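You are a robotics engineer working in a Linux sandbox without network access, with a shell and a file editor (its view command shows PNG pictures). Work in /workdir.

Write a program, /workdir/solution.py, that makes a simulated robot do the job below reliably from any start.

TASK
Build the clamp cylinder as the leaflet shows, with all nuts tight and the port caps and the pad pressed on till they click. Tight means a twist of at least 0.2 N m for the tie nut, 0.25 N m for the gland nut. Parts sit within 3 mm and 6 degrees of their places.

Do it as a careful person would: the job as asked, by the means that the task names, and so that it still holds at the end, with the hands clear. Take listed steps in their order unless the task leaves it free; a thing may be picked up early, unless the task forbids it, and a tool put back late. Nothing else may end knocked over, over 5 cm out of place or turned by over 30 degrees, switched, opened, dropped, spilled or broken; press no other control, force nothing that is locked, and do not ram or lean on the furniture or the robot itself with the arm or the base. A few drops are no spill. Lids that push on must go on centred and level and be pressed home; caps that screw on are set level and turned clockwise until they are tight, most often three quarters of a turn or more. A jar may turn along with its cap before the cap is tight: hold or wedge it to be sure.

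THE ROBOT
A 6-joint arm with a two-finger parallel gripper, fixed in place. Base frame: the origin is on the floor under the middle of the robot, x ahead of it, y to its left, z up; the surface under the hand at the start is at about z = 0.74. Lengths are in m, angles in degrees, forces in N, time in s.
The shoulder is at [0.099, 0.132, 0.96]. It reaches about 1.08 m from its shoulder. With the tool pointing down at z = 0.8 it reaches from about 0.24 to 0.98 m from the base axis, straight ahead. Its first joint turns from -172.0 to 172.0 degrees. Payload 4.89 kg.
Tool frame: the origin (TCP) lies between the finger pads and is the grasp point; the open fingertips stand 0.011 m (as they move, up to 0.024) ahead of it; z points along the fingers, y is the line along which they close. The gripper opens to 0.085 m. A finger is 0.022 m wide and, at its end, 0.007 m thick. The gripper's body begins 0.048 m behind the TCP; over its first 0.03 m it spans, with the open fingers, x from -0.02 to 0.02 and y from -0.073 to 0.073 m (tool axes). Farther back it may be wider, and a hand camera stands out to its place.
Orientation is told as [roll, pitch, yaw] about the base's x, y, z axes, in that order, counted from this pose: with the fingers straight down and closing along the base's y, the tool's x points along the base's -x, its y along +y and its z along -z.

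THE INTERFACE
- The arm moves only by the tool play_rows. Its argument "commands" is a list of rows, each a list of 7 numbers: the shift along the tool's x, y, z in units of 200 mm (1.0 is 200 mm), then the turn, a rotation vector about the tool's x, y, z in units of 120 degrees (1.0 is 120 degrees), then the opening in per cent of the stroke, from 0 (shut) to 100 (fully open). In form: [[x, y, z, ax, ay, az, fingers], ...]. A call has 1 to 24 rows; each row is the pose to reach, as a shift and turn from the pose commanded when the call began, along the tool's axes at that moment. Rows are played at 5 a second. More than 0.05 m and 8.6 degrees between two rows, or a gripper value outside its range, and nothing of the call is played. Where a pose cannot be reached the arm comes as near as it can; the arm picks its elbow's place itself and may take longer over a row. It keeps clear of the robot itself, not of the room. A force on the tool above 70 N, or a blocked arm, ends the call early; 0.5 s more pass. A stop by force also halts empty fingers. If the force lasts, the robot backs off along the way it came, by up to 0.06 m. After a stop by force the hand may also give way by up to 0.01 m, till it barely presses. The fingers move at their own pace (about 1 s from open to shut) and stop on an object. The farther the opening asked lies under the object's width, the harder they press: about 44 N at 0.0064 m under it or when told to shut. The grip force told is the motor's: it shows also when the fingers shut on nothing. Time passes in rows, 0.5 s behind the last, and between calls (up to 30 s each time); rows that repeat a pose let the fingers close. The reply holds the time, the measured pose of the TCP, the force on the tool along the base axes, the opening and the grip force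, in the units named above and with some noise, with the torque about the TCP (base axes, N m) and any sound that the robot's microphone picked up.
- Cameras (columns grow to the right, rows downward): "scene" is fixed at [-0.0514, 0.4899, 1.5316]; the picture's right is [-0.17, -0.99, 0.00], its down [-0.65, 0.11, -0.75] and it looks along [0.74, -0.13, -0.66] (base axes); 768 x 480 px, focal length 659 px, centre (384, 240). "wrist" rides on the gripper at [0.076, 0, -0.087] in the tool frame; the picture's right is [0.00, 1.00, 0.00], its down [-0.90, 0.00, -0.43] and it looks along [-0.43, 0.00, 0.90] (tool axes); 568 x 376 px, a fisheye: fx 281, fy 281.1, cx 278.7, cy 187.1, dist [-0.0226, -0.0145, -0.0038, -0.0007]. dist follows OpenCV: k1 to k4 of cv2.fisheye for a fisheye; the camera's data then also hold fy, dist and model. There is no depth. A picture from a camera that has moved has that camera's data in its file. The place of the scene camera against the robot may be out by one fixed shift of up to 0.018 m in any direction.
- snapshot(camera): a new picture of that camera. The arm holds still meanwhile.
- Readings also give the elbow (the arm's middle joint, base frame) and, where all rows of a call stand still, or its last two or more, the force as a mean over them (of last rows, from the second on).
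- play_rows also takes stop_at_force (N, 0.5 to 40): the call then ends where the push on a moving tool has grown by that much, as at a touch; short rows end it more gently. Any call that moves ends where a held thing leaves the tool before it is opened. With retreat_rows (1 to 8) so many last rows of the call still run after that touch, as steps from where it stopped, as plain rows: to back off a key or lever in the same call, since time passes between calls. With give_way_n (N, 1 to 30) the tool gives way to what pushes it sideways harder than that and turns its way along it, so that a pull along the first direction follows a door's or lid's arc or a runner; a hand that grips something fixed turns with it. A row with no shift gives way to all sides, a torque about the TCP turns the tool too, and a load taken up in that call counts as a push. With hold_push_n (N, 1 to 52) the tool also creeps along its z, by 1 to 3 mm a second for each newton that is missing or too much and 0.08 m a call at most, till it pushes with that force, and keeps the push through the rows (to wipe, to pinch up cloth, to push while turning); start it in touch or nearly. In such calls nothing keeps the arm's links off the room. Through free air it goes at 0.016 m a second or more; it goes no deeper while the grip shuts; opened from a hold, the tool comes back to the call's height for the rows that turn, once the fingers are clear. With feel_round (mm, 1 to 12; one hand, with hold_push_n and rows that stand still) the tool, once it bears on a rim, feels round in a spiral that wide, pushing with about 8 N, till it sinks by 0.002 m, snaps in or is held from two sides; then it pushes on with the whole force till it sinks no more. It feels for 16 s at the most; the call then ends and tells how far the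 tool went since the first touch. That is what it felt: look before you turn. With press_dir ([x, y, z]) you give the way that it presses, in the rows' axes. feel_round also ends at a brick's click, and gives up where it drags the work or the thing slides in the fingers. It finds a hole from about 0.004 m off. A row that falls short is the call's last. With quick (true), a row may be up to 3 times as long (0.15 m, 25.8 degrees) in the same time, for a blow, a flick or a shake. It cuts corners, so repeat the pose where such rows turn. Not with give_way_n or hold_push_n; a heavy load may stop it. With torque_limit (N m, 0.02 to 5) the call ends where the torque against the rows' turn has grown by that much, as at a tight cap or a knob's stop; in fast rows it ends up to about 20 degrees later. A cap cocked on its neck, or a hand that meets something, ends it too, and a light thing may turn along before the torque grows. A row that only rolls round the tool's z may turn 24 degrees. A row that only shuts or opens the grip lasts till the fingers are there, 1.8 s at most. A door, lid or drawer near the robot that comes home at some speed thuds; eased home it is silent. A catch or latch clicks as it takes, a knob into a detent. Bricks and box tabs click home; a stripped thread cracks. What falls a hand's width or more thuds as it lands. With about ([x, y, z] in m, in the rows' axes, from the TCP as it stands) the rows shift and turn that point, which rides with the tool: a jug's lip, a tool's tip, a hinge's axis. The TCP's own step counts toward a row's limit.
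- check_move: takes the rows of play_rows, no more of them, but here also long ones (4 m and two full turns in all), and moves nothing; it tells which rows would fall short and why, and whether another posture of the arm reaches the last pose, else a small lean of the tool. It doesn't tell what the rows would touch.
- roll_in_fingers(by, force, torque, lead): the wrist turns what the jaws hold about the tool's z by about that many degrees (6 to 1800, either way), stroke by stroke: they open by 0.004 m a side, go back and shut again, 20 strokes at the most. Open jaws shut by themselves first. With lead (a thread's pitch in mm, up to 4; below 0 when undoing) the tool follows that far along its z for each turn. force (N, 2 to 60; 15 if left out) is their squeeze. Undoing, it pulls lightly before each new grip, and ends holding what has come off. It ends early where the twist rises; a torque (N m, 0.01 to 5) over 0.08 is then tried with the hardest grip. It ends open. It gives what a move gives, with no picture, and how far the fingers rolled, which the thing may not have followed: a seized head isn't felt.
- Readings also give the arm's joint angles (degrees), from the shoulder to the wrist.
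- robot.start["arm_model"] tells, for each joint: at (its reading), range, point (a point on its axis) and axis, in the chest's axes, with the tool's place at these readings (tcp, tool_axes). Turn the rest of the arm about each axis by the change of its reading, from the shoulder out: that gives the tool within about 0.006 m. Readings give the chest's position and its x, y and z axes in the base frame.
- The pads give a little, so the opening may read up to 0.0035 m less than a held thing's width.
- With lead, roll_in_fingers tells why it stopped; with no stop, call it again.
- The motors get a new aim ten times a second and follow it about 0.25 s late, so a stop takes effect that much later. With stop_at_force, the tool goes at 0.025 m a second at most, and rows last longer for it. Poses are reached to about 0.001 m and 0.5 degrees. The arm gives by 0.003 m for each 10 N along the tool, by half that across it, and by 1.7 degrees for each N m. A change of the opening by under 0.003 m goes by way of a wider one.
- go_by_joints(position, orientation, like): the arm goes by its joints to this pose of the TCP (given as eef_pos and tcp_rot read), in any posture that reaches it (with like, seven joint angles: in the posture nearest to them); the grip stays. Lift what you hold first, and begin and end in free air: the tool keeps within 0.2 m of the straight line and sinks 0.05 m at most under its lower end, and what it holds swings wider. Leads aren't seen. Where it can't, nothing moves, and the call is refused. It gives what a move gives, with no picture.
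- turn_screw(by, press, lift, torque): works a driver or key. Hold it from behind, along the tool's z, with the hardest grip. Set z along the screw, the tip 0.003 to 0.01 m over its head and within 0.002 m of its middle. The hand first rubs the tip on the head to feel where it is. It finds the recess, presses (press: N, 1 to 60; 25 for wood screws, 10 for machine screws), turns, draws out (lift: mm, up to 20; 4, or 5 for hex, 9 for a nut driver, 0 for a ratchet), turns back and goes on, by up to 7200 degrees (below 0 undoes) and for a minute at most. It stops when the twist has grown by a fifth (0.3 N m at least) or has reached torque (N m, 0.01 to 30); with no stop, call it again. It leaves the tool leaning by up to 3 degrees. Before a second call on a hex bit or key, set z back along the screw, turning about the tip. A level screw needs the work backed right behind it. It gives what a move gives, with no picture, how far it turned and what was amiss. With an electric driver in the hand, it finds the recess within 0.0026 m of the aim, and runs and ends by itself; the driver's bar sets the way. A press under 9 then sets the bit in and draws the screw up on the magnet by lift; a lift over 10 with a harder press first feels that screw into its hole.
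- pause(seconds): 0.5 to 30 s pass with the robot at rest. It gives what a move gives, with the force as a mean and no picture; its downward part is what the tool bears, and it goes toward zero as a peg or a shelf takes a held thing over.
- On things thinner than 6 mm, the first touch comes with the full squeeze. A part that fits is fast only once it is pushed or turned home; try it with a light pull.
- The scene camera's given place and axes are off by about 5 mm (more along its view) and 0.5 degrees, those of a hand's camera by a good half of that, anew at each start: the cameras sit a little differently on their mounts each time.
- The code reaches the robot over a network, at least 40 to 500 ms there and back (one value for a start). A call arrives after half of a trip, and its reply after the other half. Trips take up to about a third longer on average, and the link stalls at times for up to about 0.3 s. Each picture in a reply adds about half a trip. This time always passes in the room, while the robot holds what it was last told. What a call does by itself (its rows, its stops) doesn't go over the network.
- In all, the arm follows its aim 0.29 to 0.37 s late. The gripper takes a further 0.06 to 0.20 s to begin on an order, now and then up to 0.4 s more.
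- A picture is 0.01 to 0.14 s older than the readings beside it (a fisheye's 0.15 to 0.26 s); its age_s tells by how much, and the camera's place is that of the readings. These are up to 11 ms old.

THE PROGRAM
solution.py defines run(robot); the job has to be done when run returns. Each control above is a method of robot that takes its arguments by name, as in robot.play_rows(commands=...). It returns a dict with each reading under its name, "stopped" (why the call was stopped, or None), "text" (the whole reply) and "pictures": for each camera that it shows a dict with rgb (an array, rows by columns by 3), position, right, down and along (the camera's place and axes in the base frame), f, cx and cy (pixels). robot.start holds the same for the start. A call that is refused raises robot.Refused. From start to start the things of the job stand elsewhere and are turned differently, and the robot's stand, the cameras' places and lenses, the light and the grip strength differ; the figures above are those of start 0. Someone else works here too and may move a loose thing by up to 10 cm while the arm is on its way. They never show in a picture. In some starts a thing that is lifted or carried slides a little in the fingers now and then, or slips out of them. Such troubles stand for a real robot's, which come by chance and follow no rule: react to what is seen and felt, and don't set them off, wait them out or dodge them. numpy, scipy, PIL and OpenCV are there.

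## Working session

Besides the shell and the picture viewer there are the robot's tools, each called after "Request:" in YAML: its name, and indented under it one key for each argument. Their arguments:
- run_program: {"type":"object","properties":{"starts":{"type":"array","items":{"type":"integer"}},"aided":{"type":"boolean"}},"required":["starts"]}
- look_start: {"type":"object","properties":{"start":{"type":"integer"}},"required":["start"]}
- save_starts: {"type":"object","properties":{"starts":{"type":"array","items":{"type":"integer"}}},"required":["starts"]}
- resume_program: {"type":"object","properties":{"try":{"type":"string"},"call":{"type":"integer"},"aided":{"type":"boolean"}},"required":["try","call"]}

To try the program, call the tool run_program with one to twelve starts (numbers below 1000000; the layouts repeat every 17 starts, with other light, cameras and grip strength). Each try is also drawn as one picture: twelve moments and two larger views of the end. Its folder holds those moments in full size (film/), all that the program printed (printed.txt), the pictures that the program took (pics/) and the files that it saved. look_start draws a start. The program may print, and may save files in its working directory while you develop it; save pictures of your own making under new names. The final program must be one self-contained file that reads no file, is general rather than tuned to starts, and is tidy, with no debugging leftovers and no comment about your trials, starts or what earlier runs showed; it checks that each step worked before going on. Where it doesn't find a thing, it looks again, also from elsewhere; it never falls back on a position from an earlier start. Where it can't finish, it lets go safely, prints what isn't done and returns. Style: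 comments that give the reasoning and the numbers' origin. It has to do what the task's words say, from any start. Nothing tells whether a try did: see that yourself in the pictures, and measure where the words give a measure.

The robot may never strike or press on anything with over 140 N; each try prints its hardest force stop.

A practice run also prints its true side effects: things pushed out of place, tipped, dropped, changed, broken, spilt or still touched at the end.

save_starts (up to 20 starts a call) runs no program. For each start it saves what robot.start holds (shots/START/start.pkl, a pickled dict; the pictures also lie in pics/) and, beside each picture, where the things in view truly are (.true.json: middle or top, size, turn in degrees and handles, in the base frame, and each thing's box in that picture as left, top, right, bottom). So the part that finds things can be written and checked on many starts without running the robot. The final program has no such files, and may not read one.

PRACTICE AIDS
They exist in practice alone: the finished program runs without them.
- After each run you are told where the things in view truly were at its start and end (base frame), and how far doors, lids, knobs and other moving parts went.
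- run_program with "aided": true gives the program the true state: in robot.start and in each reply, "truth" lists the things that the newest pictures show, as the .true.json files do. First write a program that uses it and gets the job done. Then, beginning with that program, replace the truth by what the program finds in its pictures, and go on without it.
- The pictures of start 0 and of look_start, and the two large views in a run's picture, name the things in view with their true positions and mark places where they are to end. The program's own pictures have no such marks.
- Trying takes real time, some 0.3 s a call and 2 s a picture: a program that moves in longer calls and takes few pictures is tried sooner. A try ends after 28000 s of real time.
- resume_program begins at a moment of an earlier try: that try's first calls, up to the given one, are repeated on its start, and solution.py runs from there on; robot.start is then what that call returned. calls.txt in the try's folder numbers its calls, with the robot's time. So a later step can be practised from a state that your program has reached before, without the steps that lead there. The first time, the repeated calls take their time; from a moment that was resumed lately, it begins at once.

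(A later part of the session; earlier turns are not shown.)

View /workdir/v/a.png

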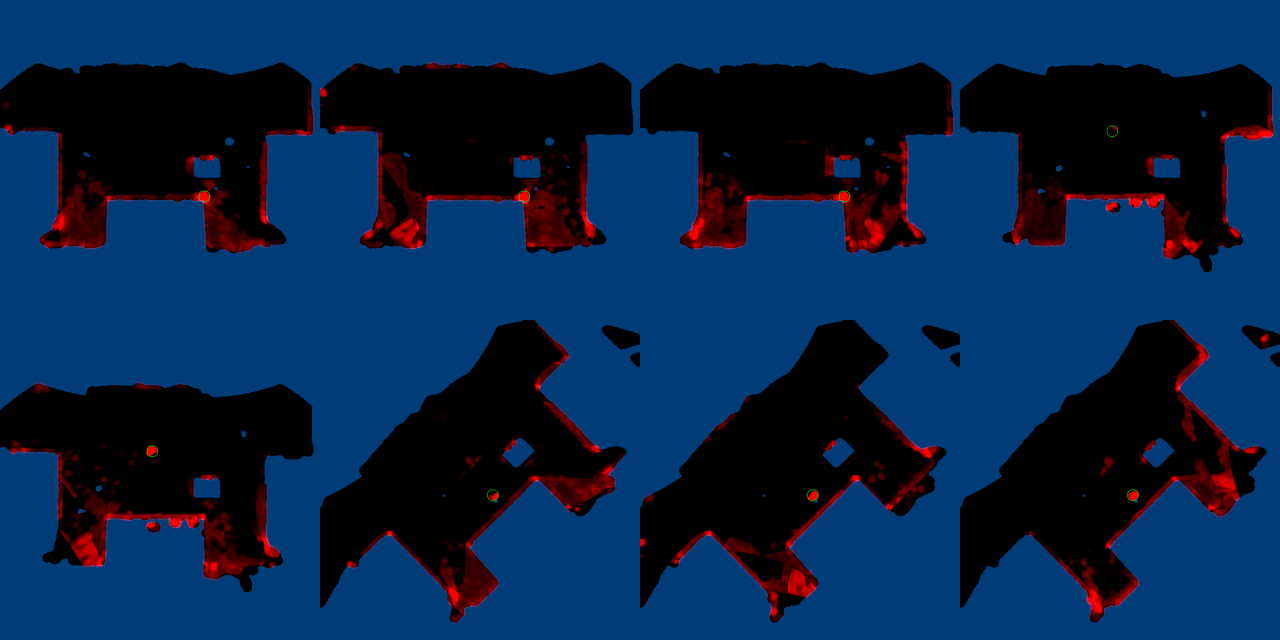

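```bash
cd /workdir && ls && wc -l src/*.py dev/*.py && cat mk.sh && cat src/a_shapes.py
```

```text
__pycache__
bak
dev
mk.sh
pics
runs
shots
solution.py
src
start0
v
   293 src/a_shapes.py
   364 src/b_vision.py
   275 src/c_arm.py
   577 src/d_job.py
    36 dev/base.py
    17 dev/c1.py
    13 dev/crop.py
    17 dev/e1.py
     5 dev/ed.py
    52 dev/flip.py
    23 dev/full.py
     7 dev/idt.py
    20 dev/inhand.py
    21 dev/lib.py
    10 dev/lying.py
    20 dev/m1.py
    11 dev/m2.py
    27 dev/m3.py
    51 dev/m4.py
    40 dev/m5.py
    61 dev/m6.py
    40 dev/meas.py
     4 dev/near.py
     8 dev/odd.py
    15 dev/ov.py
    27 dev/plan.py
    27 dev/rings.py
    11 dev/sheet.py
    22 dev/slides.py
    19 dev/t1.py
    17 dev/t2.py
    18 dev/t3.py
    78 dev/vis.py
    44 dev/wrap.py
     7 dev/x1.py
    28 dev/x2.py
    49 dev/x3.py
    84 dev/x4.py
    55 dev/x5.py
    23 dev/x6.py
  2516 total
#!/bin/bash
cd /workdir; cat src/*.py dev/wrap.py dev/$1.py > solution.py; python3 -m py_compile solution.py
"""Builds the clamp cylinder of the leaflet.

The hand camera is first calibrated on the bolted-down base.  Each part is then found by fitting its outline to
the pictures, picked up, measured again in the fingers, and put on by feel.  Every step is checked in a new
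picture, and by the click or the twist where the job names one.

Lengths are in m unless they are given to tube() or box() or multiplied by MM; angles are in radians.
"""
from collections import Counter
from dataclasses import dataclass
from functools import cache
from itertools import product

import cv2
import numpy as np
from scipy.ndimage import map_coordinates

MM = 0.001
DEG = np.pi / 180
X, Y, Z = np.eye(3)
ALL_ROUND = np.arange(0, 360, 15) * DEG


class Trouble(Exception):
    """A step did not work, and is worth another try; the text says what was seen or felt."""


class Failure(Exception):
    """A step did not work in any try."""


def turn(vector):
    """Rotation matrix of a rotation vector."""
    return cv2.Rodrigues(np.asarray(vector, float))[0]


def turn_of(matrix):
    """Rotation vector of a rotation matrix."""
    return cv2.Rodrigues(np.ascontiguousarray(matrix))[0].ravel()


def swing(a, b):
    """The smallest rotation vector that takes direction a to direction b."""
    axis = np.cross(a, b)
    sine = np.linalg.norm(axis)
    return axis / max(sine, 1e-12) * np.arctan2(sine, a @ b)


def unit(v):
    return v / (np.linalg.norm(v, axis=-1, keepdims=True) + 1e-12)


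def wrap(angle):
    return (angle + np.pi) % (2 * np.pi) - np.pi


def bearing(v):
    return np.arctan2(v[1], v[0])


def heading(angle):
    return np.stack([np.cos(angle), np.sin(angle), np.zeros_like(angle)], -1)


@dataclass(frozen=True, eq=False)
class Pose:
    p: np.ndarray
    R: np.ndarray

    def world(self, points):
        return np.asarray(points) @ self.R.T + self.p

    def local(self, points):
        return (np.asarray(points) - self.p) @ self.R

    def __matmul__(self, other):
        return Pose(self.world(other.p), self.R @ other.R)

    def inverse(self):
        return Pose(-self.p @ self.R, self.R.T)

    def shifted(self, by):
        return Pose(self.p + by, self.R)

    def turned(self, vector, about):
        R = turn(vector)
        return Pose(about + R @ (self.p - about), R @ self.R)


def upright(p, yaw=0.0):
    return Pose(np.asarray(p, float), turn(Z * yaw))


# ------------------------------------------------------------------------------------------------ the things

def tube(radius, bottom, top, bore=0.0, x=0.0, y=0.0):
    return 'tube', np.array([x, y, radius, bore, bottom, top]) * MM


def circle(radius, z, x=0.0, y=0.0):
    """The mouth of a hole."""
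    return tube(radius, z, z, x=x, y=y)


def box(x0, x1, y0, y1, bottom, top):
    return 'box', np.array([x0, y0, bottom, x1, y1, top]) * MM


def port(bottom, top):
    """The arm, coloured collar and nipple of an air port, on the +x side of a plate."""
    return [box(51, 84.8, -7.2, 7.2, bottom, top), tube(9, top, top + 3.5, x=76.2),
            tube(5.3, top + 3.5, top + 12.2, x=76.2)]


@dataclass(frozen=True, eq=False)
class Kind:
    """A kind of part.  Its frame lies in the middle of its foot, with z along its axis."""
    name: str
    colour: str
    solids: list      # the first one's upper rim is the ring that the search looks for
    width: float = 0  # between the fingers
    tips: float = 0   # height of the fingertips over the foot when it is held upright
    rests: tuple = (0, 90, 180)  # tilts in degrees at which it can come to rest

    @property
    def height(self):
        return max(size[5] for _, size in self.solids)

    @property
    def waist(self):
        """Height of the point that the fingers go for; on the piston rod it is kept near the heavy piston."""
        return min(self.height / 2, 50 * MM)

    @property
    def round(self):
        return all(form == 'tube' for form, _ in self.solids)


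# All sizes are in mm, measured by fitting these same outlines to close pictures from many sides.  The lower rims
# are given as they show against their shadows, which is up to 1.6 mm off the foot.
CORNERS = [(1, 1), (-1, -1), (-1, 1), (1, -1)]  # crosswise, the order in which tie nuts are done up
TIE = 39.1                                      # tie rods stand at (+-TIE, +-TIE)
BASE = Kind('base', 'steel',
            [tube(23.6, 25.5, 31), box(-50.7, 50.7, -50.7, 50.7, 10.7, 25.5), box(-99, 99, -59.5, 59.5, 0, 10.7)]
            + [tube(3.7, 25.5, 105.5, x=i * TIE, y=j * TIE) for i, j in CORNERS]
            + [tube(6.2, 10.7, 14.3, x=i * 85.3, y=j * 45.1) for i, j in CORNERS] + port(10.7, 24.4))
BARREL = Kind('barrel', 'yellow', [tube(29.1, -0.5, 54.7, 26)], 58 * MM, 30 * MM, (0, 90))
ROD = Kind('piston rod', 'steel', [tube(24.1, 0, 19.5), tube(7.8, 19.5, 116.4), tube(4.7, 116.4, 125)],
           16 * MM, 85 * MM, (0, 100))
RING = Kind('stop ring', 'steel', [tube(15.9, 1.4, 16, 8.5)], 32 * MM, 3 * MM, (0, 90))
HEAD = Kind('head', 'steel',
            [tube(17.1, 20.2, 34.3, 12.9), box(-51, 51, -51, 51, 4.6, 20.2)]
            + [circle(4.7, 20.2, i * TIE, j * TIE) for i, j in CORNERS] + port(4.6, 19.3),
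            34.5 * MM, 22 * MM, (0,))
NUT = Kind('tie nut', 'steel', [tube(12.6, 4.5, 15.4, 4.3), tube(8.5, 0, 4.5, 5)], 26 * MM, 4.5 * MM)
BLUE_CAP, RED_CAP = (Kind(f'{colour} port cap', colour, [tube(9.2, 0.5, 13.8), circle(6.9, 0.5)], 19 * MM, 3.5 * MM)
                     for colour in ('blue', 'red'))
BUSH = Kind('gland bush', 'yellow', [tube(16.1, 15.4, 24, 8.8), tube(11.4, 0, 15.4, 8.8)], 33 * MM, 17 * MM,
            (0, 74, 180))
WIPER = Kind('wiper', 'green', [tube(14.3, 0, 10.9, 8.9)], 29 * MM, 3 * MM, (0, 90))
GLAND = Kind('gland nut', 'steel', [tube(22.4, 28, 31.8, 9.5), tube(22.4, -1, 28, 19)], 46 * MM, 12 * MM)
PAD = Kind('clamp pad', 'orange', [tube(14.4, -1, 15.7), circle(6.5, -1)], 30 * MM, 3 * MM)
PARTS = [BARREL, ROD, RING, HEAD, NUT, BLUE_CAP, RED_CAP, BUSH, WIPER, GLAND, PAD]


@dataclass(eq=False)
class Body:
    kind: Kind
    pose: Pose
    score: float = 0.0  # how well the pictures bear it out, see agreement()

    @property
    def middle(self):
        return self.pose.world(Z * self.kind.waist)

    @property
    def tilt(self):
        return np.arccos(self.pose.R[2, 2].clip(-1, 1))

    @property
    def standing(self):
        return self.tilt < 20 * DEG

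    @property
    def lying(self):
        return np.sin(self.tilt) > 0.5

    @property
    def ground(self):
        """The point under its middle on the level of its lowest edge."""
        edges = [max(z, 0) * np.cos(self.tilt) - s[2] * np.sin(self.tilt)
                 for form, s in self.kind.solids if form == 'tube' for z in s[4:6]]
        return np.r_[self.middle[:2], self.pose.p[2] + min(0, *edges)]

    def hulls(self):
        """For each solid, points whose convex hull it fills."""
        for form, s in self.kind.solids:
            if form == 'box':
                yield self.pose.world(list(product(*zip(s[:3], s[3:]))))
            else:
                yield self.pose.world(np.vstack([heading(ALL_ROUND) * s[2] + [s[0], s[1], z] for z in s[4:6]]))

    def hides(self, points, eye):
        """Which of the points this body hides from the eye."""
        start = self.pose.local(points)
        way = self.pose.local(eye) - start
        way[np.abs(way) < 1e-9] = 1e-9
        skin = 0.15 * MM  # so that a solid does not hide its own edges
        hidden = np.zeros(len(start), bool)
        for form, s in self.kind.solids:
            if form == 'box':
                a, b = (s[:3] + skin - start) / way, (s[3:] - skin - start) / way
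                hidden |= np.minimum(a, b).max(1).clip(0) < np.maximum(a, b).min(1).clip(None, 1)
            elif s[5] - s[4] > 2 * skin:
                a, b = (s[4] + skin - start[:, 2]) / way[:, 2], (s[5] - skin - start[:, 2]) / way[:, 2]
                off, flat = start[:, :2] - s[:2], (way[:, :2] ** 2).sum(1)
                mid = -(off * way[:, :2]).sum(1) / flat
                miss = (off ** 2).sum(1) - flat * mid ** 2
                outer, inner = (np.sqrt((r * r - miss).clip(0) / flat) for r in (s[2] - skin, s[3] + skin))
                enter = np.maximum(np.minimum(a, b), mid - outer).clip(0)
                leave = np.minimum(np.maximum(a, b), mid + outer).clip(None, 1)
                hidden |= (enter < leave) & ((enter < mid - inner) | (leave > mid + inner))
        return hidden

    def outline(self, eye, step):
        """Points on the edges and silhouettes that the eye can see, and the edges' directions."""
        step = 1.25 ** np.round(np.log(step) / np.log(1.25))  # a few fixed steps, so that edge_points() can cache
        points, directions = ([table] for table in edge_points(self.kind, step))
        to_eye = self.pose.local(eye)
        for x, y, radius, _, bottom, top in (size for form, size in self.kind.solids if form == 'tube'):
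            away = to_eye[:2] - (x, y)
            grazes = bearing(away) + np.array([-1, 1]) * np.arccos(min(1, radius / (np.hypot(*away) + 1e-9)))
            heights = bottom + shares(top - bottom, step) * (top - bottom)
            points.append((heading(grazes)[:, None] * radius + (x, y, 0) + heights[:, None] * Z).reshape(-1, 3))
            directions.append(np.tile(Z, (2 * len(heights), 1)))
        points = self.pose.world(np.vstack(points))
        seen = ~self.hides(points, eye)
        return points[seen], np.vstack(directions)[seen] @ self.pose.R.T


def resting(kind, ground, tilt=0.0, yaw=0.0):
    """A part that rests on this point, tilted towards this bearing."""
    part = Body(kind, Pose(np.zeros(3), turn(Z * yaw) @ turn(Y * tilt)))
    return Body(kind, part.pose.shifted(ground - part.ground))


def shares(length, step):
    n = max(2, int(length / step))
    return (np.arange(n) + 0.5) / n


@cache
def edge_points(kind, step):
    """Points about a step apart on all edges of a kind of part, and the edges' directions, in its own frame."""
    points, directions = [], []
    for form, s in kind.solids:
        if form == 'box':
            for axis, side in product(range(3), product((0, 1), repeat=2)):
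                a, b = (np.where(np.insert(side, axis, end), s[3:], s[:3]) for end in (0, 1))
                points.append(a + shares(np.linalg.norm(b - a), step)[:, None] * (b - a))
                directions.append(np.tile(np.eye(3)[axis], (len(points[-1]), 1)))
        else:
            for radius, z in product(s[2:4][s[2:4] > 0], s[4:6]):
                angles = 2 * np.pi * shares(2 * np.pi * radius, step)
                points.append(heading(angles) * radius + [s[0], s[1], z])
                directions.append(heading(angles + np.pi / 2))
    return np.vstack(points), np.vstack(directions)


# ------------------------------------------------------------------------------------------------ the gripper

# The hand camera in the tool frame: the data sheet's place and axes (it is tilted by 25.5 degrees).
CAMERA = Pose(np.array([0.0762, 0, -0.0865]), turn(Y * -25.5 * DEG) @ turn(Z * 90 * DEG))
STROKE = 85 * MM


def tip_reach(gap):
    """How far the fingertips stand ahead of the TCP; measured by touching the bench at these openings."""
    return np.interp(gap / MM, [0, 17, 30, 43, 59, 72, 85], [23.9, 24.2, 23.6, 22.2, 19.1, 15.5, 10.7]) * MM


def gripper_pieces(gap):
    """The fingers, links and palm as convex prisms in the tool frame (traced from the hand camera's view)."""
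    y, tip = gap / 2 / MM, tip_reach(gap) / MM
    elbow = 68 - 4 * gap / STROKE
    profiles = [(11, [(y, tip), (y + 7, tip), (y + 7, tip - 38), (y, tip - 38)]),
                (9, [(y + 7, tip - 12), (y + 11, tip - 16), (y + 17, tip - 44), (y + 7, tip - 44)]),
                (14, [(y + 7, tip - 42), (y + 31, tip - 47), (y + 31, tip - 58), (y + 7, tip - 52)]),
                (19.5, [(y + 2, tip - 41), (y + 14, tip - 41), (20, -77), (7, -77)]),
                (14, [(y + 32, tip - 50), (y + 20, tip - 50), (elbow - 14, -84), (elbow, -78)]),
                (21, [(0, -62), (30, -62), (elbow - 10, -84), (0, -90)])]
    return [np.array([[(x, side * a, b) for a, b in profile] for x in (-half, half)]) * MM
            for side in (-1, 1) for half, profile in profiles]
```

```bash
cd /workdir && cat src/b_vision.py
```

```text
# ------------------------------------------------------------------------------------------------ seeing

class View:
    """A picture with its camera.  gap is the gripper's opening, for a picture of the hand camera."""

    def __init__(self, picture, gap=None, mount=Pose(np.zeros(3), np.eye(3))):
        u, _, v = np.linalg.svd(np.array([picture['right'], picture['down'], picture['along']], float).T)
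        self.told = Pose(np.array(picture['position'], float), u @ v)
        self.camera = self.told @ mount
        self.focal = np.array([picture['f'], picture.get('fy', picture['f'])])
        self.centre = np.array([picture['cx'], picture['cy']])
        self.fisheye = np.r_[picture['dist'][::-1], 1] if picture.get('model') == 'fisheye' else None
        self.rgb = np.asarray(picture['rgb'])
        rgb = self.rgb.astype(np.float32)
        # The square root evens out the grain between dark and bright places.
        self.image = cv2.GaussianBlur(16 * np.sqrt(rgb + 4), (0, 0), 0.7)
        self.slopes = slopes(self.image)
        self.blurs = {0: self.slopes}
        self.usable = np.ones(rgb.shape[:2], np.uint8)
        if gap is not None:
            rows, columns = np.indices(rgb.shape[:2])
            self.usable[np.hypot(columns - self.centre[0], rows - self.centre[1]) > 0.97 * self.focal[0]] = 0
            tool = self.told @ CAMERA.inverse()
            for piece in gripper_pieces(gap):
                corners = self.project(tool.world(piece.reshape(-1, 3)))
                cv2.fillConvexPoly(self.usable, cv2.convexHull(np.round(corners).astype(np.int32)), 0)
        self.usable = cv2.erode(self.usable, np.ones((7, 7), np.uint8), borderValue=0) > 0
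        self.tint = self._tint(rgb)

    def _tint(self, rgb):
        """Log brightness, red/green and blue/green relative to the bench, which cancels light and colour cast."""
        red, green, blue = np.log(cv2.GaussianBlur(rgb, (0, 0), 0.8) + 6).transpose(2, 0, 1)
        tint = np.dstack([(red + green + blue) / 3, red - green, blue - green])
        # The bench is the commonest beige, and always fills much of the middle of the picture.
        h, w = self.usable.shape
        middle = np.s_[:h * 5 // 6:2, w // 5:w * 4 // 5:2]
        beige = tint[middle][self.usable[middle]]
        beige = beige[(beige[:, 0] > 4) & (np.abs(beige[:, 1] - 0.12) < 0.2) & (np.abs(beige[:, 2] + 0.32) < 0.2)]
        if len(beige) < 100:
            return tint - np.float32([4.8, 0.12, -0.29])
        counts, a, b = np.histogram2d(beige[:, 1], beige[:, 2], 40, [[-0.08, 0.32], [-0.52, -0.12]])
        i, j = np.unravel_index(cv2.GaussianBlur(counts, (0, 0), 1).argmax(), counts.shape)
        near = np.hypot(beige[:, 1] - a[i] - 0.005, beige[:, 2] - b[j] - 0.005) < 0.03
        return tint - np.median(beige[near], 0)

    def blurred(self, pixels):
        if pixels not in self.blurs:
            self.blurs[pixels] = cv2.GaussianBlur(self.slopes, (0, 0), pixels)
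        return self.blurs[pixels]

    def without(self, bodies):
        """The usable pixels that show none of these bodies."""
        free = self.usable.astype(np.uint8)
        for corners in (corners for body in bodies for corners in body.hulls()):
            cv2.fillConvexPoly(free, cv2.convexHull(np.rint(self.project(corners)).astype(np.int32)), 0)
        return cv2.erode(free, np.ones((7, 7), np.uint8)) > 0

    def project(self, points):
        q = self.camera.local(points)
        if self.fisheye is None:
            return q[..., :2] / q[..., 2:].clip(1e-3) * self.focal + self.centre
        side = np.hypot(q[..., 0], q[..., 1]) + 1e-12
        angle = np.arctan2(side, q[..., 2]).clip(0, 1.4)
        return q[..., :2] * (angle * np.polyval(self.fisheye, angle ** 2) / side)[..., None] * self.focal + self.centre

    def on_level(self, pixels, z):
        """Where the rays of these pixels meet the level z."""
        off = (np.asarray(pixels, float) - self.centre) / self.focal
        size = np.linalg.norm(off, axis=-1, keepdims=True) + 1e-12
        angle = np.arctan(size)
        if self.fisheye is not None:
            for _ in range(8):
                angle = size / np.polyval(self.fisheye, angle ** 2)
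        ray = np.concatenate([off / size * np.sin(angle), np.cos(angle)], -1) @ self.camera.R.T
        return self.camera.p + ray * (z - self.camera.p[2]) / np.minimum(ray[..., 2:], -0.05)

    def at(self, layer, pixels):
        """The nearest pixels of one of the picture's layers."""
        h, w = self.usable.shape
        return layer[np.rint(pixels[..., 1]).astype(int).clip(0, h - 1),
                     np.rint(pixels[..., 0]).astype(int).clip(0, w - 1)]

    def grain(self, point):
        """The size of a pixel at this point."""
        return np.linalg.norm(point - self.camera.p) / self.focal[0]

    def edges(self, body, others=(), spacing=2.5):
        """The body's visible edge points, with their pixels and the edges' normals in the picture."""
        points, directions = body.outline(self.camera.p, spacing * self.grain(body.middle))
        pixels = self.project(points)
        seen = self.at(self.usable, pixels)
        for other in others:
            if other is not body and np.linalg.norm(other.middle - body.middle) < 0.25:
                seen[seen] = ~other.hides(points[seen], self.camera.p)
        along = unit(self.project(points + 0.1 * MM * directions) - pixels)
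        return points[seen], pixels[seen], along[seen][:, ::-1] * [-1, 1]

    def nearest_edge(self, pixels, normals, reach):
        """Distance along each normal to the best colour step within reach (sub-pixel), and its strength."""
        steps = np.arange(-reach - 1, reach + 1.01, 0.5)
        track = (pixels[:, None] + normals[:, None] * steps[:, None]).T[::-1]
        colours = np.stack([map_coordinates(self.image[..., c], track, order=1, mode='nearest').T for c in range(3)])
        slope = np.linalg.norm(colours[..., 2:] - colours[..., :-2], axis=0)
        left, mid, right, steps = slope[:, :-2], slope[:, 1:-1], slope[:, 2:], steps[2:-2]
        merit = mid * ((mid >= left) & (mid > right)) * np.exp(-(steps / reach) ** 2)
        best = np.arange(len(pixels)), merit.argmax(1)
        fine = 0.25 * (left - right)[best] / np.minimum((left - 2 * mid + right)[best], -1e-6)
        return steps[best[1]] + fine.clip(-0.25, 0.25), mid[best] * (merit[best] > 0)

    def from_above(self, layer, centre, half, cell):
        """A layer as seen from straight above on the level of centre; rows run along y, columns along x."""
        n = 8 * int(np.ceil(half / cell / 4))
        coarse = (np.arange(-8, n + 8, 8) + 3.5 - n / 2) * cell
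        grid = centre + np.stack([*np.meshgrid(coarse, coarse), np.zeros((len(coarse),) * 2)], -1)
        pixels = cv2.resize(self.project(grid).astype(np.float32), None, fx=8, fy=8)[8:-8, 8:-8]
        return cv2.remap(layer.astype(np.float32), pixels, None, cv2.INTER_LINEAR)


def slopes(image):
    """The structure tensor (xx, xy, yy) of a colour picture."""
    dx, dy = cv2.Sobel(image, -1, 1, 0) / 8, cv2.Sobel(image, -1, 0, 1) / 8
    return np.dstack([(dx * dx).sum(2), (dx * dy).sum(2), (dy * dy).sum(2)])


def edginess(tensor, normal):
    """Near 1 for a strong edge with this normal, 0 for a blank place, below 0 for an edge that runs across."""
    xx, xy, yy = tensor[..., 0], tensor[..., 1], tensor[..., 2]
    across = xx * normal[..., 0] ** 2 + 2 * xy * normal[..., 0] * normal[..., 1] + yy * normal[..., 1] ** 2
    across, along = np.sqrt(across.clip(0)), np.sqrt((xx + yy - across).clip(0))
    return (across - along) / (across + along + 4)  # 4: about three times the grain's slope


def coloured(tint, colour):
    """Which pixels have this colour.  The bench's own ratios vary by only 0.02; the limits lie well outside."""
    light, red, blue = tint[..., 0], tint[..., 1], tint[..., 2]
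    if colour == 'bench':
        return (np.abs(red) < 0.06) & (blue > -0.12) & (blue < 0.045 - 0.05 * light.clip(-1, 0)) & (light > -0.9)
    if colour == 'steel':
        return (red > -0.22) & (red < 0.05) & (blue < 0.5) & ((blue > 0.03) | (light > 0.3))
    if colour == 'yellow':
        return (blue < -0.3) & (red > -0.2) & (red < 0.45)
    if colour == 'green':
        return (red < -0.3) & (blue < 0.2)
    if colour == 'blue':
        return (blue > 0.42) & (red < -0.15)
    return (red > 0.42) & ((blue > -0.2) if colour == 'red' else (blue <= -0.2))


def agreement(views, body, others=()):
    """Mean edginess along the body's visible edges: 0.4 to 0.7 for a true pose, under 0.25 for a wrong one."""
    values = []
    for view in views:
        _, pixels, normals = view.edges(body, others)
        values.append(edginess(view.at(view.slopes, pixels), normals))
    values = np.concatenate(values)
    return values.sum() / (len(values) + 4)


def closeness(views, body, others=()):
    """Like agreement(), but an edge counts only as far as it is sharp and right on the outline; no shadow passes."""
    values = []
    for view in views:
        _, pixels, normals = view.edges(body, others)
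        distance, strength = view.nearest_edge(pixels, normals, 2.5)
        values.append(edginess(view.at(view.slopes, pixels), normals).clip(0) * (strength > 0) * np.exp(-distance ** 2))
    values = np.concatenate(values)
    return values.sum() / (len(values) + 4)


def colour_share(views, body, others=()):
    """The share of the body's visible skin, on the faces and the wall, that has its colour."""
    points, around = [], heading(ALL_ROUND)
    for _, (_, _, radius, bore, bottom, top) in body.kind.solids[:1 if body.standing else 2]:
        points += [around * (radius + max(bore, radius / 2)) / 2 + Z * z for z in (bottom, top)]
        if body.kind.colour != 'steel' or body.lying:  # an upright steel wall mirrors the bench
            points.append(around * radius + Z * (bottom + top) / 2)
    points = body.pose.world(np.vstack(points))
    values = [np.zeros(1)]
    for view in views:
        pixels = view.project(points)
        seen = view.at(view.usable, pixels)
        for other in (body, *others):
            seen &= ~other.hides(points, view.camera.p)
        values.append(coloured(view.at(view.tint, pixels[seen]), body.kind.colour))
    return np.concatenate(values).mean()


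def moved(body, step, axes):
    """The body shifted by step[:3] and turned about its middle by step[3:], both along the given axes."""
    return Body(body.kind, body.pose.turned(axes @ step[3:], body.middle).shifted(axes @ step[:3]), body.score)


def robust_step(residuals, slopes_, prior, scale):
    """One Gauss-Newton step with Cauchy weights; prior is where the parameters stand, in units of their doubt."""
    step = np.zeros(len(prior))
    for _ in range(8):
        weighted = slopes_.T / (1 + ((residuals + slopes_ @ step) / scale) ** 2)
        step = -np.linalg.solve(weighted @ slopes_ + np.eye(len(prior)), weighted @ residuals + prior)
    return step


def edge_equations(view, body, others, reach):
    """Edge points, their normals scaled by how much each is trusted, and their misfits in the same scale."""
    points, pixels, normals = view.edges(body, others)
    distance, strength = view.nearest_edge(pixels, normals, reach)
    trust = np.where(strength > 3, np.minimum(strength / 15, 1), 0)
    return points, pixels, normals * trust[:, None], -distance * trust


def fit(views, body, doubt, others=(), axes=np.eye(3), reaches=(4, 2.5, 1.5, 1.5)):
    """Moves the body onto the pictures' edges.  doubt: how far (mm, degrees) it may be off along each axis."""
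    doubt = np.asarray(doubt) * [MM, MM, MM, DEG, DEG, DEG]
    others = [other for other in others if other is not body]
    total = np.zeros(6)
    for reach in reaches:
        now = moved(body, total * doubt, axes)
        rows, misfits = [], []
        for view in views:
            points, pixels, normals, misfit = edge_equations(view, now, others, reach)
            motions = list(axes.T) + [np.cross(axis, points - now.middle) for axis in axes.T]
            rows.append(np.stack([((view.project(points + 1e-5 * m) - pixels) * normals).sum(1) / 1e-5
                                  for m in motions], 1) * doubt)
            misfits.append(misfit)
        # Neighbouring points share their errors, so each counts as if it were good to only 1.5 pixels.
        total += robust_step(np.concatenate(misfits) / 1.5, np.vstack(rows) / 1.5, total, reach / 6)
    result = moved(body, total * doubt, axes)
    result.score = agreement(views, result, others)
    return result


def best_shift(views, body, shifts, others=(), blur=0.0):
    """The body at that one of the shifts where its edges agree best.  With blur, edges so far off still count."""
    total, count = np.zeros(len(shifts)), 4
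    for view in views:
        points, _, normals = view.edges(body, others, 4)
        tensor = view.blurred(round(blur / view.grain(body.middle)))
        total += edginess(view.at(tensor, view.project(points + shifts[:, None])), normals).sum(1)
        count += len(points)
    return Body(body.kind, body.pose.shifted(shifts[total.argmax()]), total.max() / count)


def lattice(a, b, half, step):
    """Shifts along directions a and b, up to half in each."""
    t = np.arange(-half, half + step / 2, step)
    return (t[:, None, None] * a + t[:, None] * b).reshape(-1, 3)


def calibrate(views, base):
    """Fits the hand camera's mounting error and the base's pose together; returns both."""
    mount = Pose(np.zeros(3), np.eye(3))
    # Doubts from the data sheet (3 mm, more along the view, 0.3 degrees); the base stands level on the bench.
    doubt = np.array([3 * MM, 3 * MM, 5 * MM] + [0.3 * DEG] * 3 + [20 * MM, 20 * MM, 1 * MM, 5 * DEG])
    total, first = np.zeros(10), base
    # At first the pictures disagree by more than an edge search reaches, so each gets a match of its own.
    matches = [fit([view], best_shift([view], base, lattice(X, Y, 27 * MM, 1.5 * MM)), (5, 5, 15, 0, 0, 2))
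               for view in views]
    for reach in (2.5, 6, 4, 2.5, 1.5, 1.5):
        rows, misfits = [], []
        for view, match in zip(views, matches):
            points, found, normals, misfit = edge_equations(view, match, (), reach)
            points = base.pose.world(match.pose.local(points))
            pixels = view.project(points)
            axes = view.camera.R.T
            motions = (list(-axes) + [np.cross(-axis, points - view.camera.p) for axis in axes]
                       + [X, Y, Z, np.cross(Z, points - base.middle)])
            rows.append(np.stack([((view.project(points + 1e-5 * m) - pixels) * normals).sum(1) / 1e-5
                                  for m in motions], 1) * doubt)
            misfits.append(misfit + ((pixels - found) * normals).sum(1))
        total += robust_step(np.concatenate(misfits) / 3, np.vstack(rows) / 3, total, reach / 12)
        values = total * doubt
        mount = Pose(values[:3], turn(values[3:6]))
        base = moved(first, np.r_[values[6:9], 0, 0, values[9]], np.eye(3))
        matches = [base] * len(views)
        for view in views:
            view.camera = view.told @ mount
    base.score = agreement(views, base)
    return mount, base


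def rims(view, kind, centre, half, count):
    """Places of the foot, within half of centre, where a ring like the kind's upper rim shows."""
    _, _, radius, bore, _, top = kind.solids[0][1]
    cell = max(0.8 * view.grain(centre), half / 320)
    level = centre + Z * top
    tensor = slopes(view.from_above(view.image, level, half, cell)) * np.float32((view.grain(centre) / cell) ** 2)
    tensor *= view.from_above(view.usable, level, half, cell)[..., None] > 0.99
    merit = np.zeros(tensor.shape[:2], np.float32)
    radii = [radius, bore] if bore else [radius]
    for normal in heading(np.arange(10) * 18 * DEG)[:, :2]:
        edge = edginess(tensor, normal.astype(np.float32))
        for r in radii + [-r for r in radii]:
            merit += cv2.warpAffine(edge, np.c_[np.eye(2), normal * r / cell], edge.shape[::-1]) / (20 * len(radii))
    size = 2 * int(radius / cell) + 1
    paint = view.from_above(coloured(view.tint, kind.colour), level, half, cell)
    merit *= (cv2.blur(paint, (size, size)) * 6).clip(0, 1)
    rows, columns = np.nonzero((merit == cv2.dilate(merit, np.ones((size, size), np.uint8))) & (merit > 0.15))
    order = np.argsort(-merit[rows, columns])[:count]
    return centre + np.c_[columns - len(merit) / 2, rows - len(merit) / 2, 0 * rows][order] * cell


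ON_BENCH = (5, 5, 0, 0, 0, 0)


def settle_standing(views, kind, place, others=()):
    """The best fit of a part that stands upright near this place."""
    if kind.round:
        return fit(views, Body(kind, upright(place)), ON_BENCH, others, reaches=(3, 2, 1.5))
    # The square plate fits in four ways; the whole outline and the port's coloured collar tell them apart.
    turns = [Body(kind, upright(place, yaw)) for yaw in np.arange(0, 180 if kind is BASE else 90, 4) * DEG]
    body = fit(views, max(turns, key=lambda b: agreement(views[:1], b)), (5, 5, 0, 0, 0, 5), others)
    _, (x, _, radius, _, _, top) = kind.solids[-2]
    collar = heading(np.arange(12) * 30 * DEG) * 0.8 * radius + [x, 0, top]
    options = []
    for quarter in range(0, 4, 2 if kind is BASE else 1):
        option = moved(body, np.r_[0, 0, 0, 0, 0, quarter * 90 * DEG], np.eye(3))
        option.score = agreement(views, option, others)
        paint = np.mean([coloured(view.at(view.tint, view.project(option.pose.world(collar))),
                                  'blue' if kind is BASE else 'red') for view in views])
        options.append((option.score + 0.3 * paint, option))
    return fit(views, max(options, key=lambda option: option[0])[1], (2, 2, 0, 0, 0, 2), others, reaches=(2, 1.5))


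def on_plate(views, body):
    """Whether the ring that was found has a plate round it, as the head's neck and the base's spigot have."""
    plate = body.kind.solids[1][1]
    points = body.pose.world(heading(np.arange(24) * 15 * DEG) * 0.8 * plate[3] + Z * plate[5])
    bench = [view.at(coloured(view.tint, 'bench'), pixels)[view.at(view.usable, pixels)]
             for view in views for pixels in [view.project(points)]]
    return np.concatenate([[True], *bench]).mean() < 0.3


def find_standing(views, kind, centre, half, others=(), count=8):
    """Parts of this kind that stand upright on the level of centre, the best first."""
    places = []
    for view in views:
        for place in rims(view, kind, centre, half, count):
            if all(np.linalg.norm(place - known) > 6 * MM for known in places):
                places.append(place)
    found = []
    for place in places:
        first = Body(kind, upright(place))
        if colour_share(views, first, others) < 0.3 or not (kind.round or on_plate(views, first)):
            continue
        nearest_first = sorted(views, key=lambda view: -len(view.edges(first)[0]))
        body = settle_standing(nearest_first, kind, place, others)
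        if body.score > 0.2 and colour_share(views, body, others) > 0.4:
            found.append(body)
    return sorted(found, key=lambda body: -body.score)


def identify(views, kind, ground, others):
    """The best fit of a round part that rests near this point in any way."""
    half = max(15 * MM, kind.height / 3)
    shifts = lattice(X, Y, half, half / 10)
    fits = []
    for tilt in kind.rests:
        guesses = [best_shift(views, resting(kind, ground, tilt * DEG, yaw * DEG), shifts, others, half / 20)
                   for yaw in range(0, 360 if tilt % 180 else 1, 10)]
        fits += [fit(views, guess, (3, 3, 0, 0, 0, 8), others)
                 for guess in sorted(guesses, key=lambda guess: -guess.score)[:6]]
    note('fits', kind.name, [(round(b.tilt / DEG), round(bearing(b.pose.R[:, 2]) / DEG), round(float(b.score), 2), round(float(closeness(views, b, others)), 2)) for b in sorted(fits, key=lambda b: -closeness(views, b, others))[:8]])
    return max(fits, key=lambda body: closeness(views, body, others))
```

```bash
cd /workdir && cat src/c_arm.py
```

```text
# ------------------------------------------------------------------------------------------------ moving

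DOWN = np.diag([-1.0, 1.0, -1.0])  # the tool's axes at roll = pitch = yaw = 0
ROLL_LIMIT = 165 * DEG             # the last joint turns 175 degrees either way


class Arm:
    """Moves the tool by absolute poses, and knows which of them the joints can reach."""

    def __init__(self, robot):
        self.robot = robot
        self.reading = robot.start
        self.aim = self.pose  # the commanded pose, from which the rows of a call count
        self.opening = min(self.gap, STROKE)
        self.bite = 0.0       # the gap between the fingers while they carry a part, else 0
        self.sounds = ''
        model = robot.start['arm_model']
        joints, side = np.array(model['point']), np.array(model['axis'][1])
        self.shoulder = joints[0] + robot.start['chest position']
        self.upper_arm, self.forearm = (np.linalg.norm(np.cross(joints[b] - joints[a], side))
                                        for a, b in ((1, 3), (3, 4)))
        self.offset = side @ (joints[5] - joints[0])
        self.wrist = np.linalg.norm(np.cross(joints[6] - joints[5], model['axis'][6]))
        self.hand = (model['tcp'] - joints[5]) @ model['axis'][6]

    @property
    def pose(self):
        roll, pitch, yaw = np.array(self.reading['tcp_rot']) * DEG
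        return Pose(np.array(self.reading['eef_pos']), turn(Z * yaw) @ turn(Y * pitch) @ turn(X * roll) @ DOWN)

    @property
    def gap(self):
        return self.reading['finger_gap']

    def side(self, p, pointing):
        """The direction of the shoulder's, elbow's and first wrist joint's axes."""
        wrist = (p - pointing * self.hand - self.shoulder)[:2]
        return heading(bearing(wrist) - np.arcsin(min(1, self.offset / np.linalg.norm(wrist))) + np.pi / 2)

    def roll(self, pose):
        """The last joint's angle."""
        side = self.side(pose.p, pose.R[:, 2])
        return np.arctan2(side @ pose.R[:, 0], side @ pose.R[:, 1])

    def rolled(self, p, pointing, roll):
        """The pose at p with the fingers pointing that way and the last joint at this angle."""
        x = unit(np.cross(self.side(p, pointing), pointing))
        return Pose(p, np.c_[x, np.cross(pointing, x), pointing] @ turn(Z * roll))

    def links(self, pose):
        """Points on the undersides of the wrist and forearm, or None where the joints can't take the pose."""
        pointing = pose.R[:, 2]
        side = self.side(pose.p, pointing)
        last = pose.p - pointing * self.hand
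        middle = last - unit(np.cross(pointing, side)) * self.wrist
        first = middle - side * self.offset
        span = np.linalg.norm(first - self.shoulder)
        # 8 mm short of a straight elbow, where the arm would lose its stiffness.
        if not 0.2 < span < self.upper_arm + self.forearm - 8 * MM or abs(self.roll(pose)) > ROLL_LIMIT:
            return None
        along = (span ** 2 + self.upper_arm ** 2 - self.forearm ** 2) / (2 * span)
        out = unit(first - self.shoulder)
        elbow = self.shoulder + out * along + np.cross(out, side) * np.sqrt(self.upper_arm ** 2 - along ** 2)
        # Leaning back by 16 degrees, the upper arm would meet the robot's body.
        if np.cross(elbow - self.shoulder, Z) @ side > self.upper_arm * np.sin(12 * DEG):
            return None
        spine = np.vstack([np.linspace(a, b, n) for a, b, n in
                           ((last, middle, 4), (middle, first - side * 0.03, 5), (first, elbow, 12))])
        return (spine[:, None] + 0.055 * unit(np.vstack([-Z, heading(np.arange(8) * 45 * DEG) - 0.7 * Z]))
                ).reshape(-1, 3)

    def line(self, a, b, step=45 * MM):
        """Poses from a to b, one for each row; the last joint never passes its end."""
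        rolls = self.roll(a), self.roll(b)
        n = max(1, int(np.ceil(np.linalg.norm(b.p - a.p) / step - 1e-6)))
        while True:
            poses = [self.rolled(a.p + t * (b.p - a.p), unit(a.R[:, 2] + t * (b.R[:, 2] - a.R[:, 2])),
                                 rolls[0] + t * (rolls[1] - rolls[0])) for t in np.arange(n + 1) / n]
            worst = max(np.linalg.norm(turn_of(u.R.T @ v.R)) for u, v in zip(poses, poses[1:]))
            if worst < 8.4 * DEG:  # a row may turn 8.6 degrees
                return poses[1:]
            n = max(n + 1, int(n * worst / (8.4 * DEG)))

    def call(self, control, **arguments):
        """Runs one of the robot's controls, and returns why it stopped, or ''."""
        self.reading = getattr(self.robot, control)(**arguments)
        self.sounds += ' '.join(line for line in self.reading['text'].splitlines() if 'heard' in line)
        if control != 'pause':
            self.aim = self.pose
        stopped = self.reading['stopped'] or ''
        if self.bite and (self.gap < self.bite - 4 * MM or 'left the' in stopped):
            raise Trouble('it slipped out of the fingers')
        return stopped

    def play(self, poses, opening=None, **options):
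        """Plays the poses as rows, with one opening or one for each, and returns why that stopped, or ''."""
        openings = np.broadcast_to(self.opening if opening is None else opening, len(poses)).clip(0, STROKE)
        self.opening = openings[-1]
        for first in range(0, len(poses), 24):
            start, batch = self.aim, poses[first:first + 24]
            steps = [start.inverse() @ pose for pose in batch]
            rows = [np.r_[step.p / 0.2, turn_of(step.R) / (120 * DEG), 100 * gap / STROKE].round(7).tolist()
                    for step, gap in zip(steps, openings[first:])]
            stopped = self.call('play_rows', commands=rows, **options)
            # The robot does not tell its aim: it is the last row, or after a touch the nearest point of the rows'
            # line, or after anything else the measured pose.
            if "on the row's line" in stopped and 'stop_at_force' in options:
                way = unit(batch[-1].p - start.p)
                self.aim = Pose(start.p + way * ((self.pose.p - start.p) @ way), start.R)
            if stopped or 'out of reach' in self.reading['text']:
                return stopped or 'fell short'
            if 'hold_push_n' not in options:
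                self.aim = batch[-1]
        return ''

    def go(self, *poses, opening=None, step=45 * MM):
        """Through free air by way of these poses.  Each is repeated, as the arm lags and would cut the corner."""
        rows, last = [], self.aim
        for pose in poses:
            rows += self.line(last, pose, step) + [pose]
            last = pose
        stopped = self.play(rows, opening)
        if stopped:
            raise Trouble(f'a move through free air ended early ({stopped})')
        # Fast moves end up to 1.7 mm off their aim; anything more has crept into the bookkeeping at a stop.
        if np.linalg.norm(self.pose.p - last.p) > 3 * MM:
            self.aim = self.pose

    def go_exactly(self, pose):
        """Slow rows end within 0.5 mm and 0.2 degrees of their aim, so what is left shows where the aim truly is."""
        for _ in range(4):
            self.go(pose, step=2 * MM)
            miss, tilt = self.pose.p - pose.p, turn_of(self.pose.R @ pose.R.T)
            if np.hypot(*miss[:2]) < 0.7 * MM and abs(miss[2]) < MM and np.linalg.norm(tilt) < 0.5 * DEG:
                break
            self.aim = Pose(pose.p + 0.7 * miss, turn(0.7 * tilt) @ pose.R)

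    def feel(self, shift, force, step=2 * MM):
        """Moves by the shift until something pushes back with this force; returns whether it did."""
        n = max(1, int(np.ceil(np.linalg.norm(shift) / step)))
        poses = [self.aim.shifted(shift * (i + 1) / n) for i in range(n)]
        return bool(self.play(poses + poses[-1:], stop_at_force=force))

    def rolls(self, angle, step):
        """Rows that turn the tool about its own axis, clockwise as seen from above."""
        n = max(1, int(np.ceil(abs(angle) / step)))
        return [Pose(self.aim.p, self.aim.R @ turn(Z * angle * (i + 1) / n)) for i in range(n)]

    def roll_by(self, angle, step, **options):
        poses = self.rolls(angle, step)
        return self.play(poses + poses[-1:], **options)

    def regrip(self, pose, wide, tight):
        """Opens, rolls to a pose on the same axis, and shuts.  A row that only rolls may turn 24 degrees."""
        rolls = self.rolls(self.roll(pose) - self.roll(self.aim), 23.9 * DEG)
        poses = [self.aim, *rolls, *self.line(rolls[-1], pose), pose, pose, pose]
        stopped = self.play(poses, [wide] * (len(poses) - 1) + [tight])
        if stopped:
            raise Trouble(f'the fingers did not get round the nut ({stopped})')

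    def grip(self, opening):
        self.bite = 0.0
        self.play([self.aim] * 2, opening)

    def relax(self):
        """Aims at where the tool is, so that it does not spring when the fingers open."""
        self.play([self.pose] * 2)


@cache
def hand_points(gap):
    """Points on the hand's skin, in the tool frame."""
    pieces = gripper_pieces(gap)
    # The camera and the housing opposite it, sized from the scene camera's pictures.
    for half, profile in ((16, [(40, -100), (72, -78), (100, -92), (88, -122)]),
                          (14, [(-36, -60), (-61, -60), (-61, -108), (-36, -108)])):
        pieces.append(np.array([[(x, y, z) for x, z in profile] for y in (-half, half)]) * MM)
    points = [heading(np.arange(24) * 15 * DEG) * 38 * MM - Z * z * MM for z in (78, 110, 150, 190)]
    for near, far in pieces:
        for share in (0, 0.5, 1):
            ring = near + share * (far - near)
            points += [np.linspace(a, b, 2 + int(np.linalg.norm(b - a) / (6 * MM)))[1:]
                       for a, b in zip(ring, np.roll(ring, 1, 0))]
    return np.vstack(points)


class Bench:
    """A height map of the bench: the known parts by their shapes, all else by where no bare bench was seen."""
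    CELL = 2.5 * MM
    HALF = 0.7
    MARGINS = np.array([2.5, 5, 7.5, 12.5, 20]) * MM

    def __init__(self, centre):
        self.centre = centre
        self.n = int(2 * self.HALF / self.CELL)
        self.bare = np.zeros((self.n, self.n), bool)
        self.tray = np.zeros((self.n, self.n), np.uint8)
        self.layers = []

    def cells(self, points):
        return np.rint((points - self.centre)[..., :2] / self.CELL + self.n / 2).astype(np.int32).clip(0, self.n - 1)

    def stamp(self, layer, body):
        """Raises the layer to the top of each of the body's solids."""
        for corners in body.hulls():
            hull = cv2.convexHull(self.cells(corners))
            x, y, w, h = cv2.boundingRect(hull)
            patch = cv2.fillConvexPoly(np.zeros((h, w), np.float32), hull - [x, y], corners[:, 2].max() - self.centre[2])
            np.maximum(layer[y:y + h, x:x + w], patch, out=layer[y:y + h, x:x + w])

    def learn(self, views, bodies):
        """Notes where these pictures show bare bench.  The ground under and right round a known body is bare, too."""
        for view in views:
            bare = cv2.erode((coloured(view.tint, 'bench') & view.usable).astype(np.uint8), np.ones((2, 2), np.uint8))
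            self.bare |= view.from_above(bare, self.centre, self.HALF, self.CELL) > 0.9
            red = view.from_above(coloured(view.tint, 'red') & view.usable, self.centre, self.HALF, self.CELL) > 0.5
            self.tray |= cv2.morphologyEx(np.uint8(red), cv2.MORPH_OPEN, disc(8))  # the only wide red thing
        under = np.zeros(self.bare.shape, np.float32)
        for body in bodies:
            if not self.bare[tuple(self.cells(body.middle)[::-1])]:
                self.stamp(under, body)
        self.bare |= cv2.dilate(under, disc(4)) > 0

    def odd_spots(self, views, colour, bodies):
        """Points on the open bench where all pictures show a small thing that no known body explains."""
        self.build([])
        level, window = self.centre + Z * 10 * MM, (9, 9)
        open_ = cv2.erode(np.uint8(self.heights == 0), disc(1))
        least, painted, count = np.ones(open_.shape, np.float32), 0, 0
        for view in views:
            free = view.without(bodies)
            seen, paint, tensor = (view.from_above(layer, level, self.HALF, self.CELL) for layer in
                                   (free, free & coloured(view.tint, colour), view.blurred(1) * free[..., None]))
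            xx, xy, yy = cv2.blur(tensor * open_[..., None], window).transpose(2, 0, 1)
            # Edges in two directions: neither glare nor the straight edge of a big thing has them.
            corner = np.sqrt(((xx + yy) / 2 - np.hypot((xx - yy) / 2, xy)).clip(0))
            in_view = cv2.blur(seen, window) > 0.5
            least = np.where(in_view, np.minimum(least, corner / (corner + 4)), least)
            painted = np.maximum(painted, in_view * cv2.blur(paint * open_, window))
            count = count + in_view
        merit = least * (4 * painted).clip(0, 1) * (count / 2).clip(0, 1)
        rows, columns = np.nonzero((merit == cv2.dilate(merit, disc(10))) & (merit > 0.15))
        order = np.argsort(-merit[rows, columns])
        self.merit = merit
        note('odd', colour, [round(float(m), 2) for m in merit[rows, columns][order][:8]])
        return list(self.centre + np.c_[columns - self.n / 2, rows - self.n / 2, 0 * rows][order] * self.CELL)

    def build(self, bodies):
        # Specks are grain or scratches.  The tray is 28 mm high.  Other things count as 60 mm high at their edge
        # (the steel blocks) and as rising like the leaflet, which leans back at 57 degrees and is 260 mm high.
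        taken = cv2.morphologyEx(np.uint8(~self.bare), cv2.MORPH_OPEN, disc(2))
        tray = taken & cv2.dilate(self.tray, disc(4))
        taken = cv2.morphologyEx(taken - tray, cv2.MORPH_CLOSE, disc(8))
        inside = cv2.distanceTransform(taken, cv2.DIST_L2, 5) * self.CELL
        self.heights = np.where(taken, (0.06 + 1.3 * inside).clip(0, 0.26), 0.03 * tray).astype(np.float32)
        for body in bodies:
            self.stamp(self.heights, body)
        self.layers = [cv2.dilate(self.heights, disc(round(margin / self.CELL))) for margin in self.MARGINS]

    def room(self, points, aloft=False):
        """The widest of the margins that the points keep from all things, and if aloft from the bench itself, or 0."""
        x, y = self.cells(points).T
        z = points[:, 2] - self.centre[2]
        room = 0.0
        for margin, layer in zip(self.MARGINS, self.layers):
            if np.any((z < layer[y, x] + margin) & (aloft | (layer[y, x] > 0))):
                break
            room = margin
        return room


def disc(radius):
    return cv2.getStructuringElement(cv2.MORPH_ELLIPSE, (2 * radius + 1,) * 2)
```

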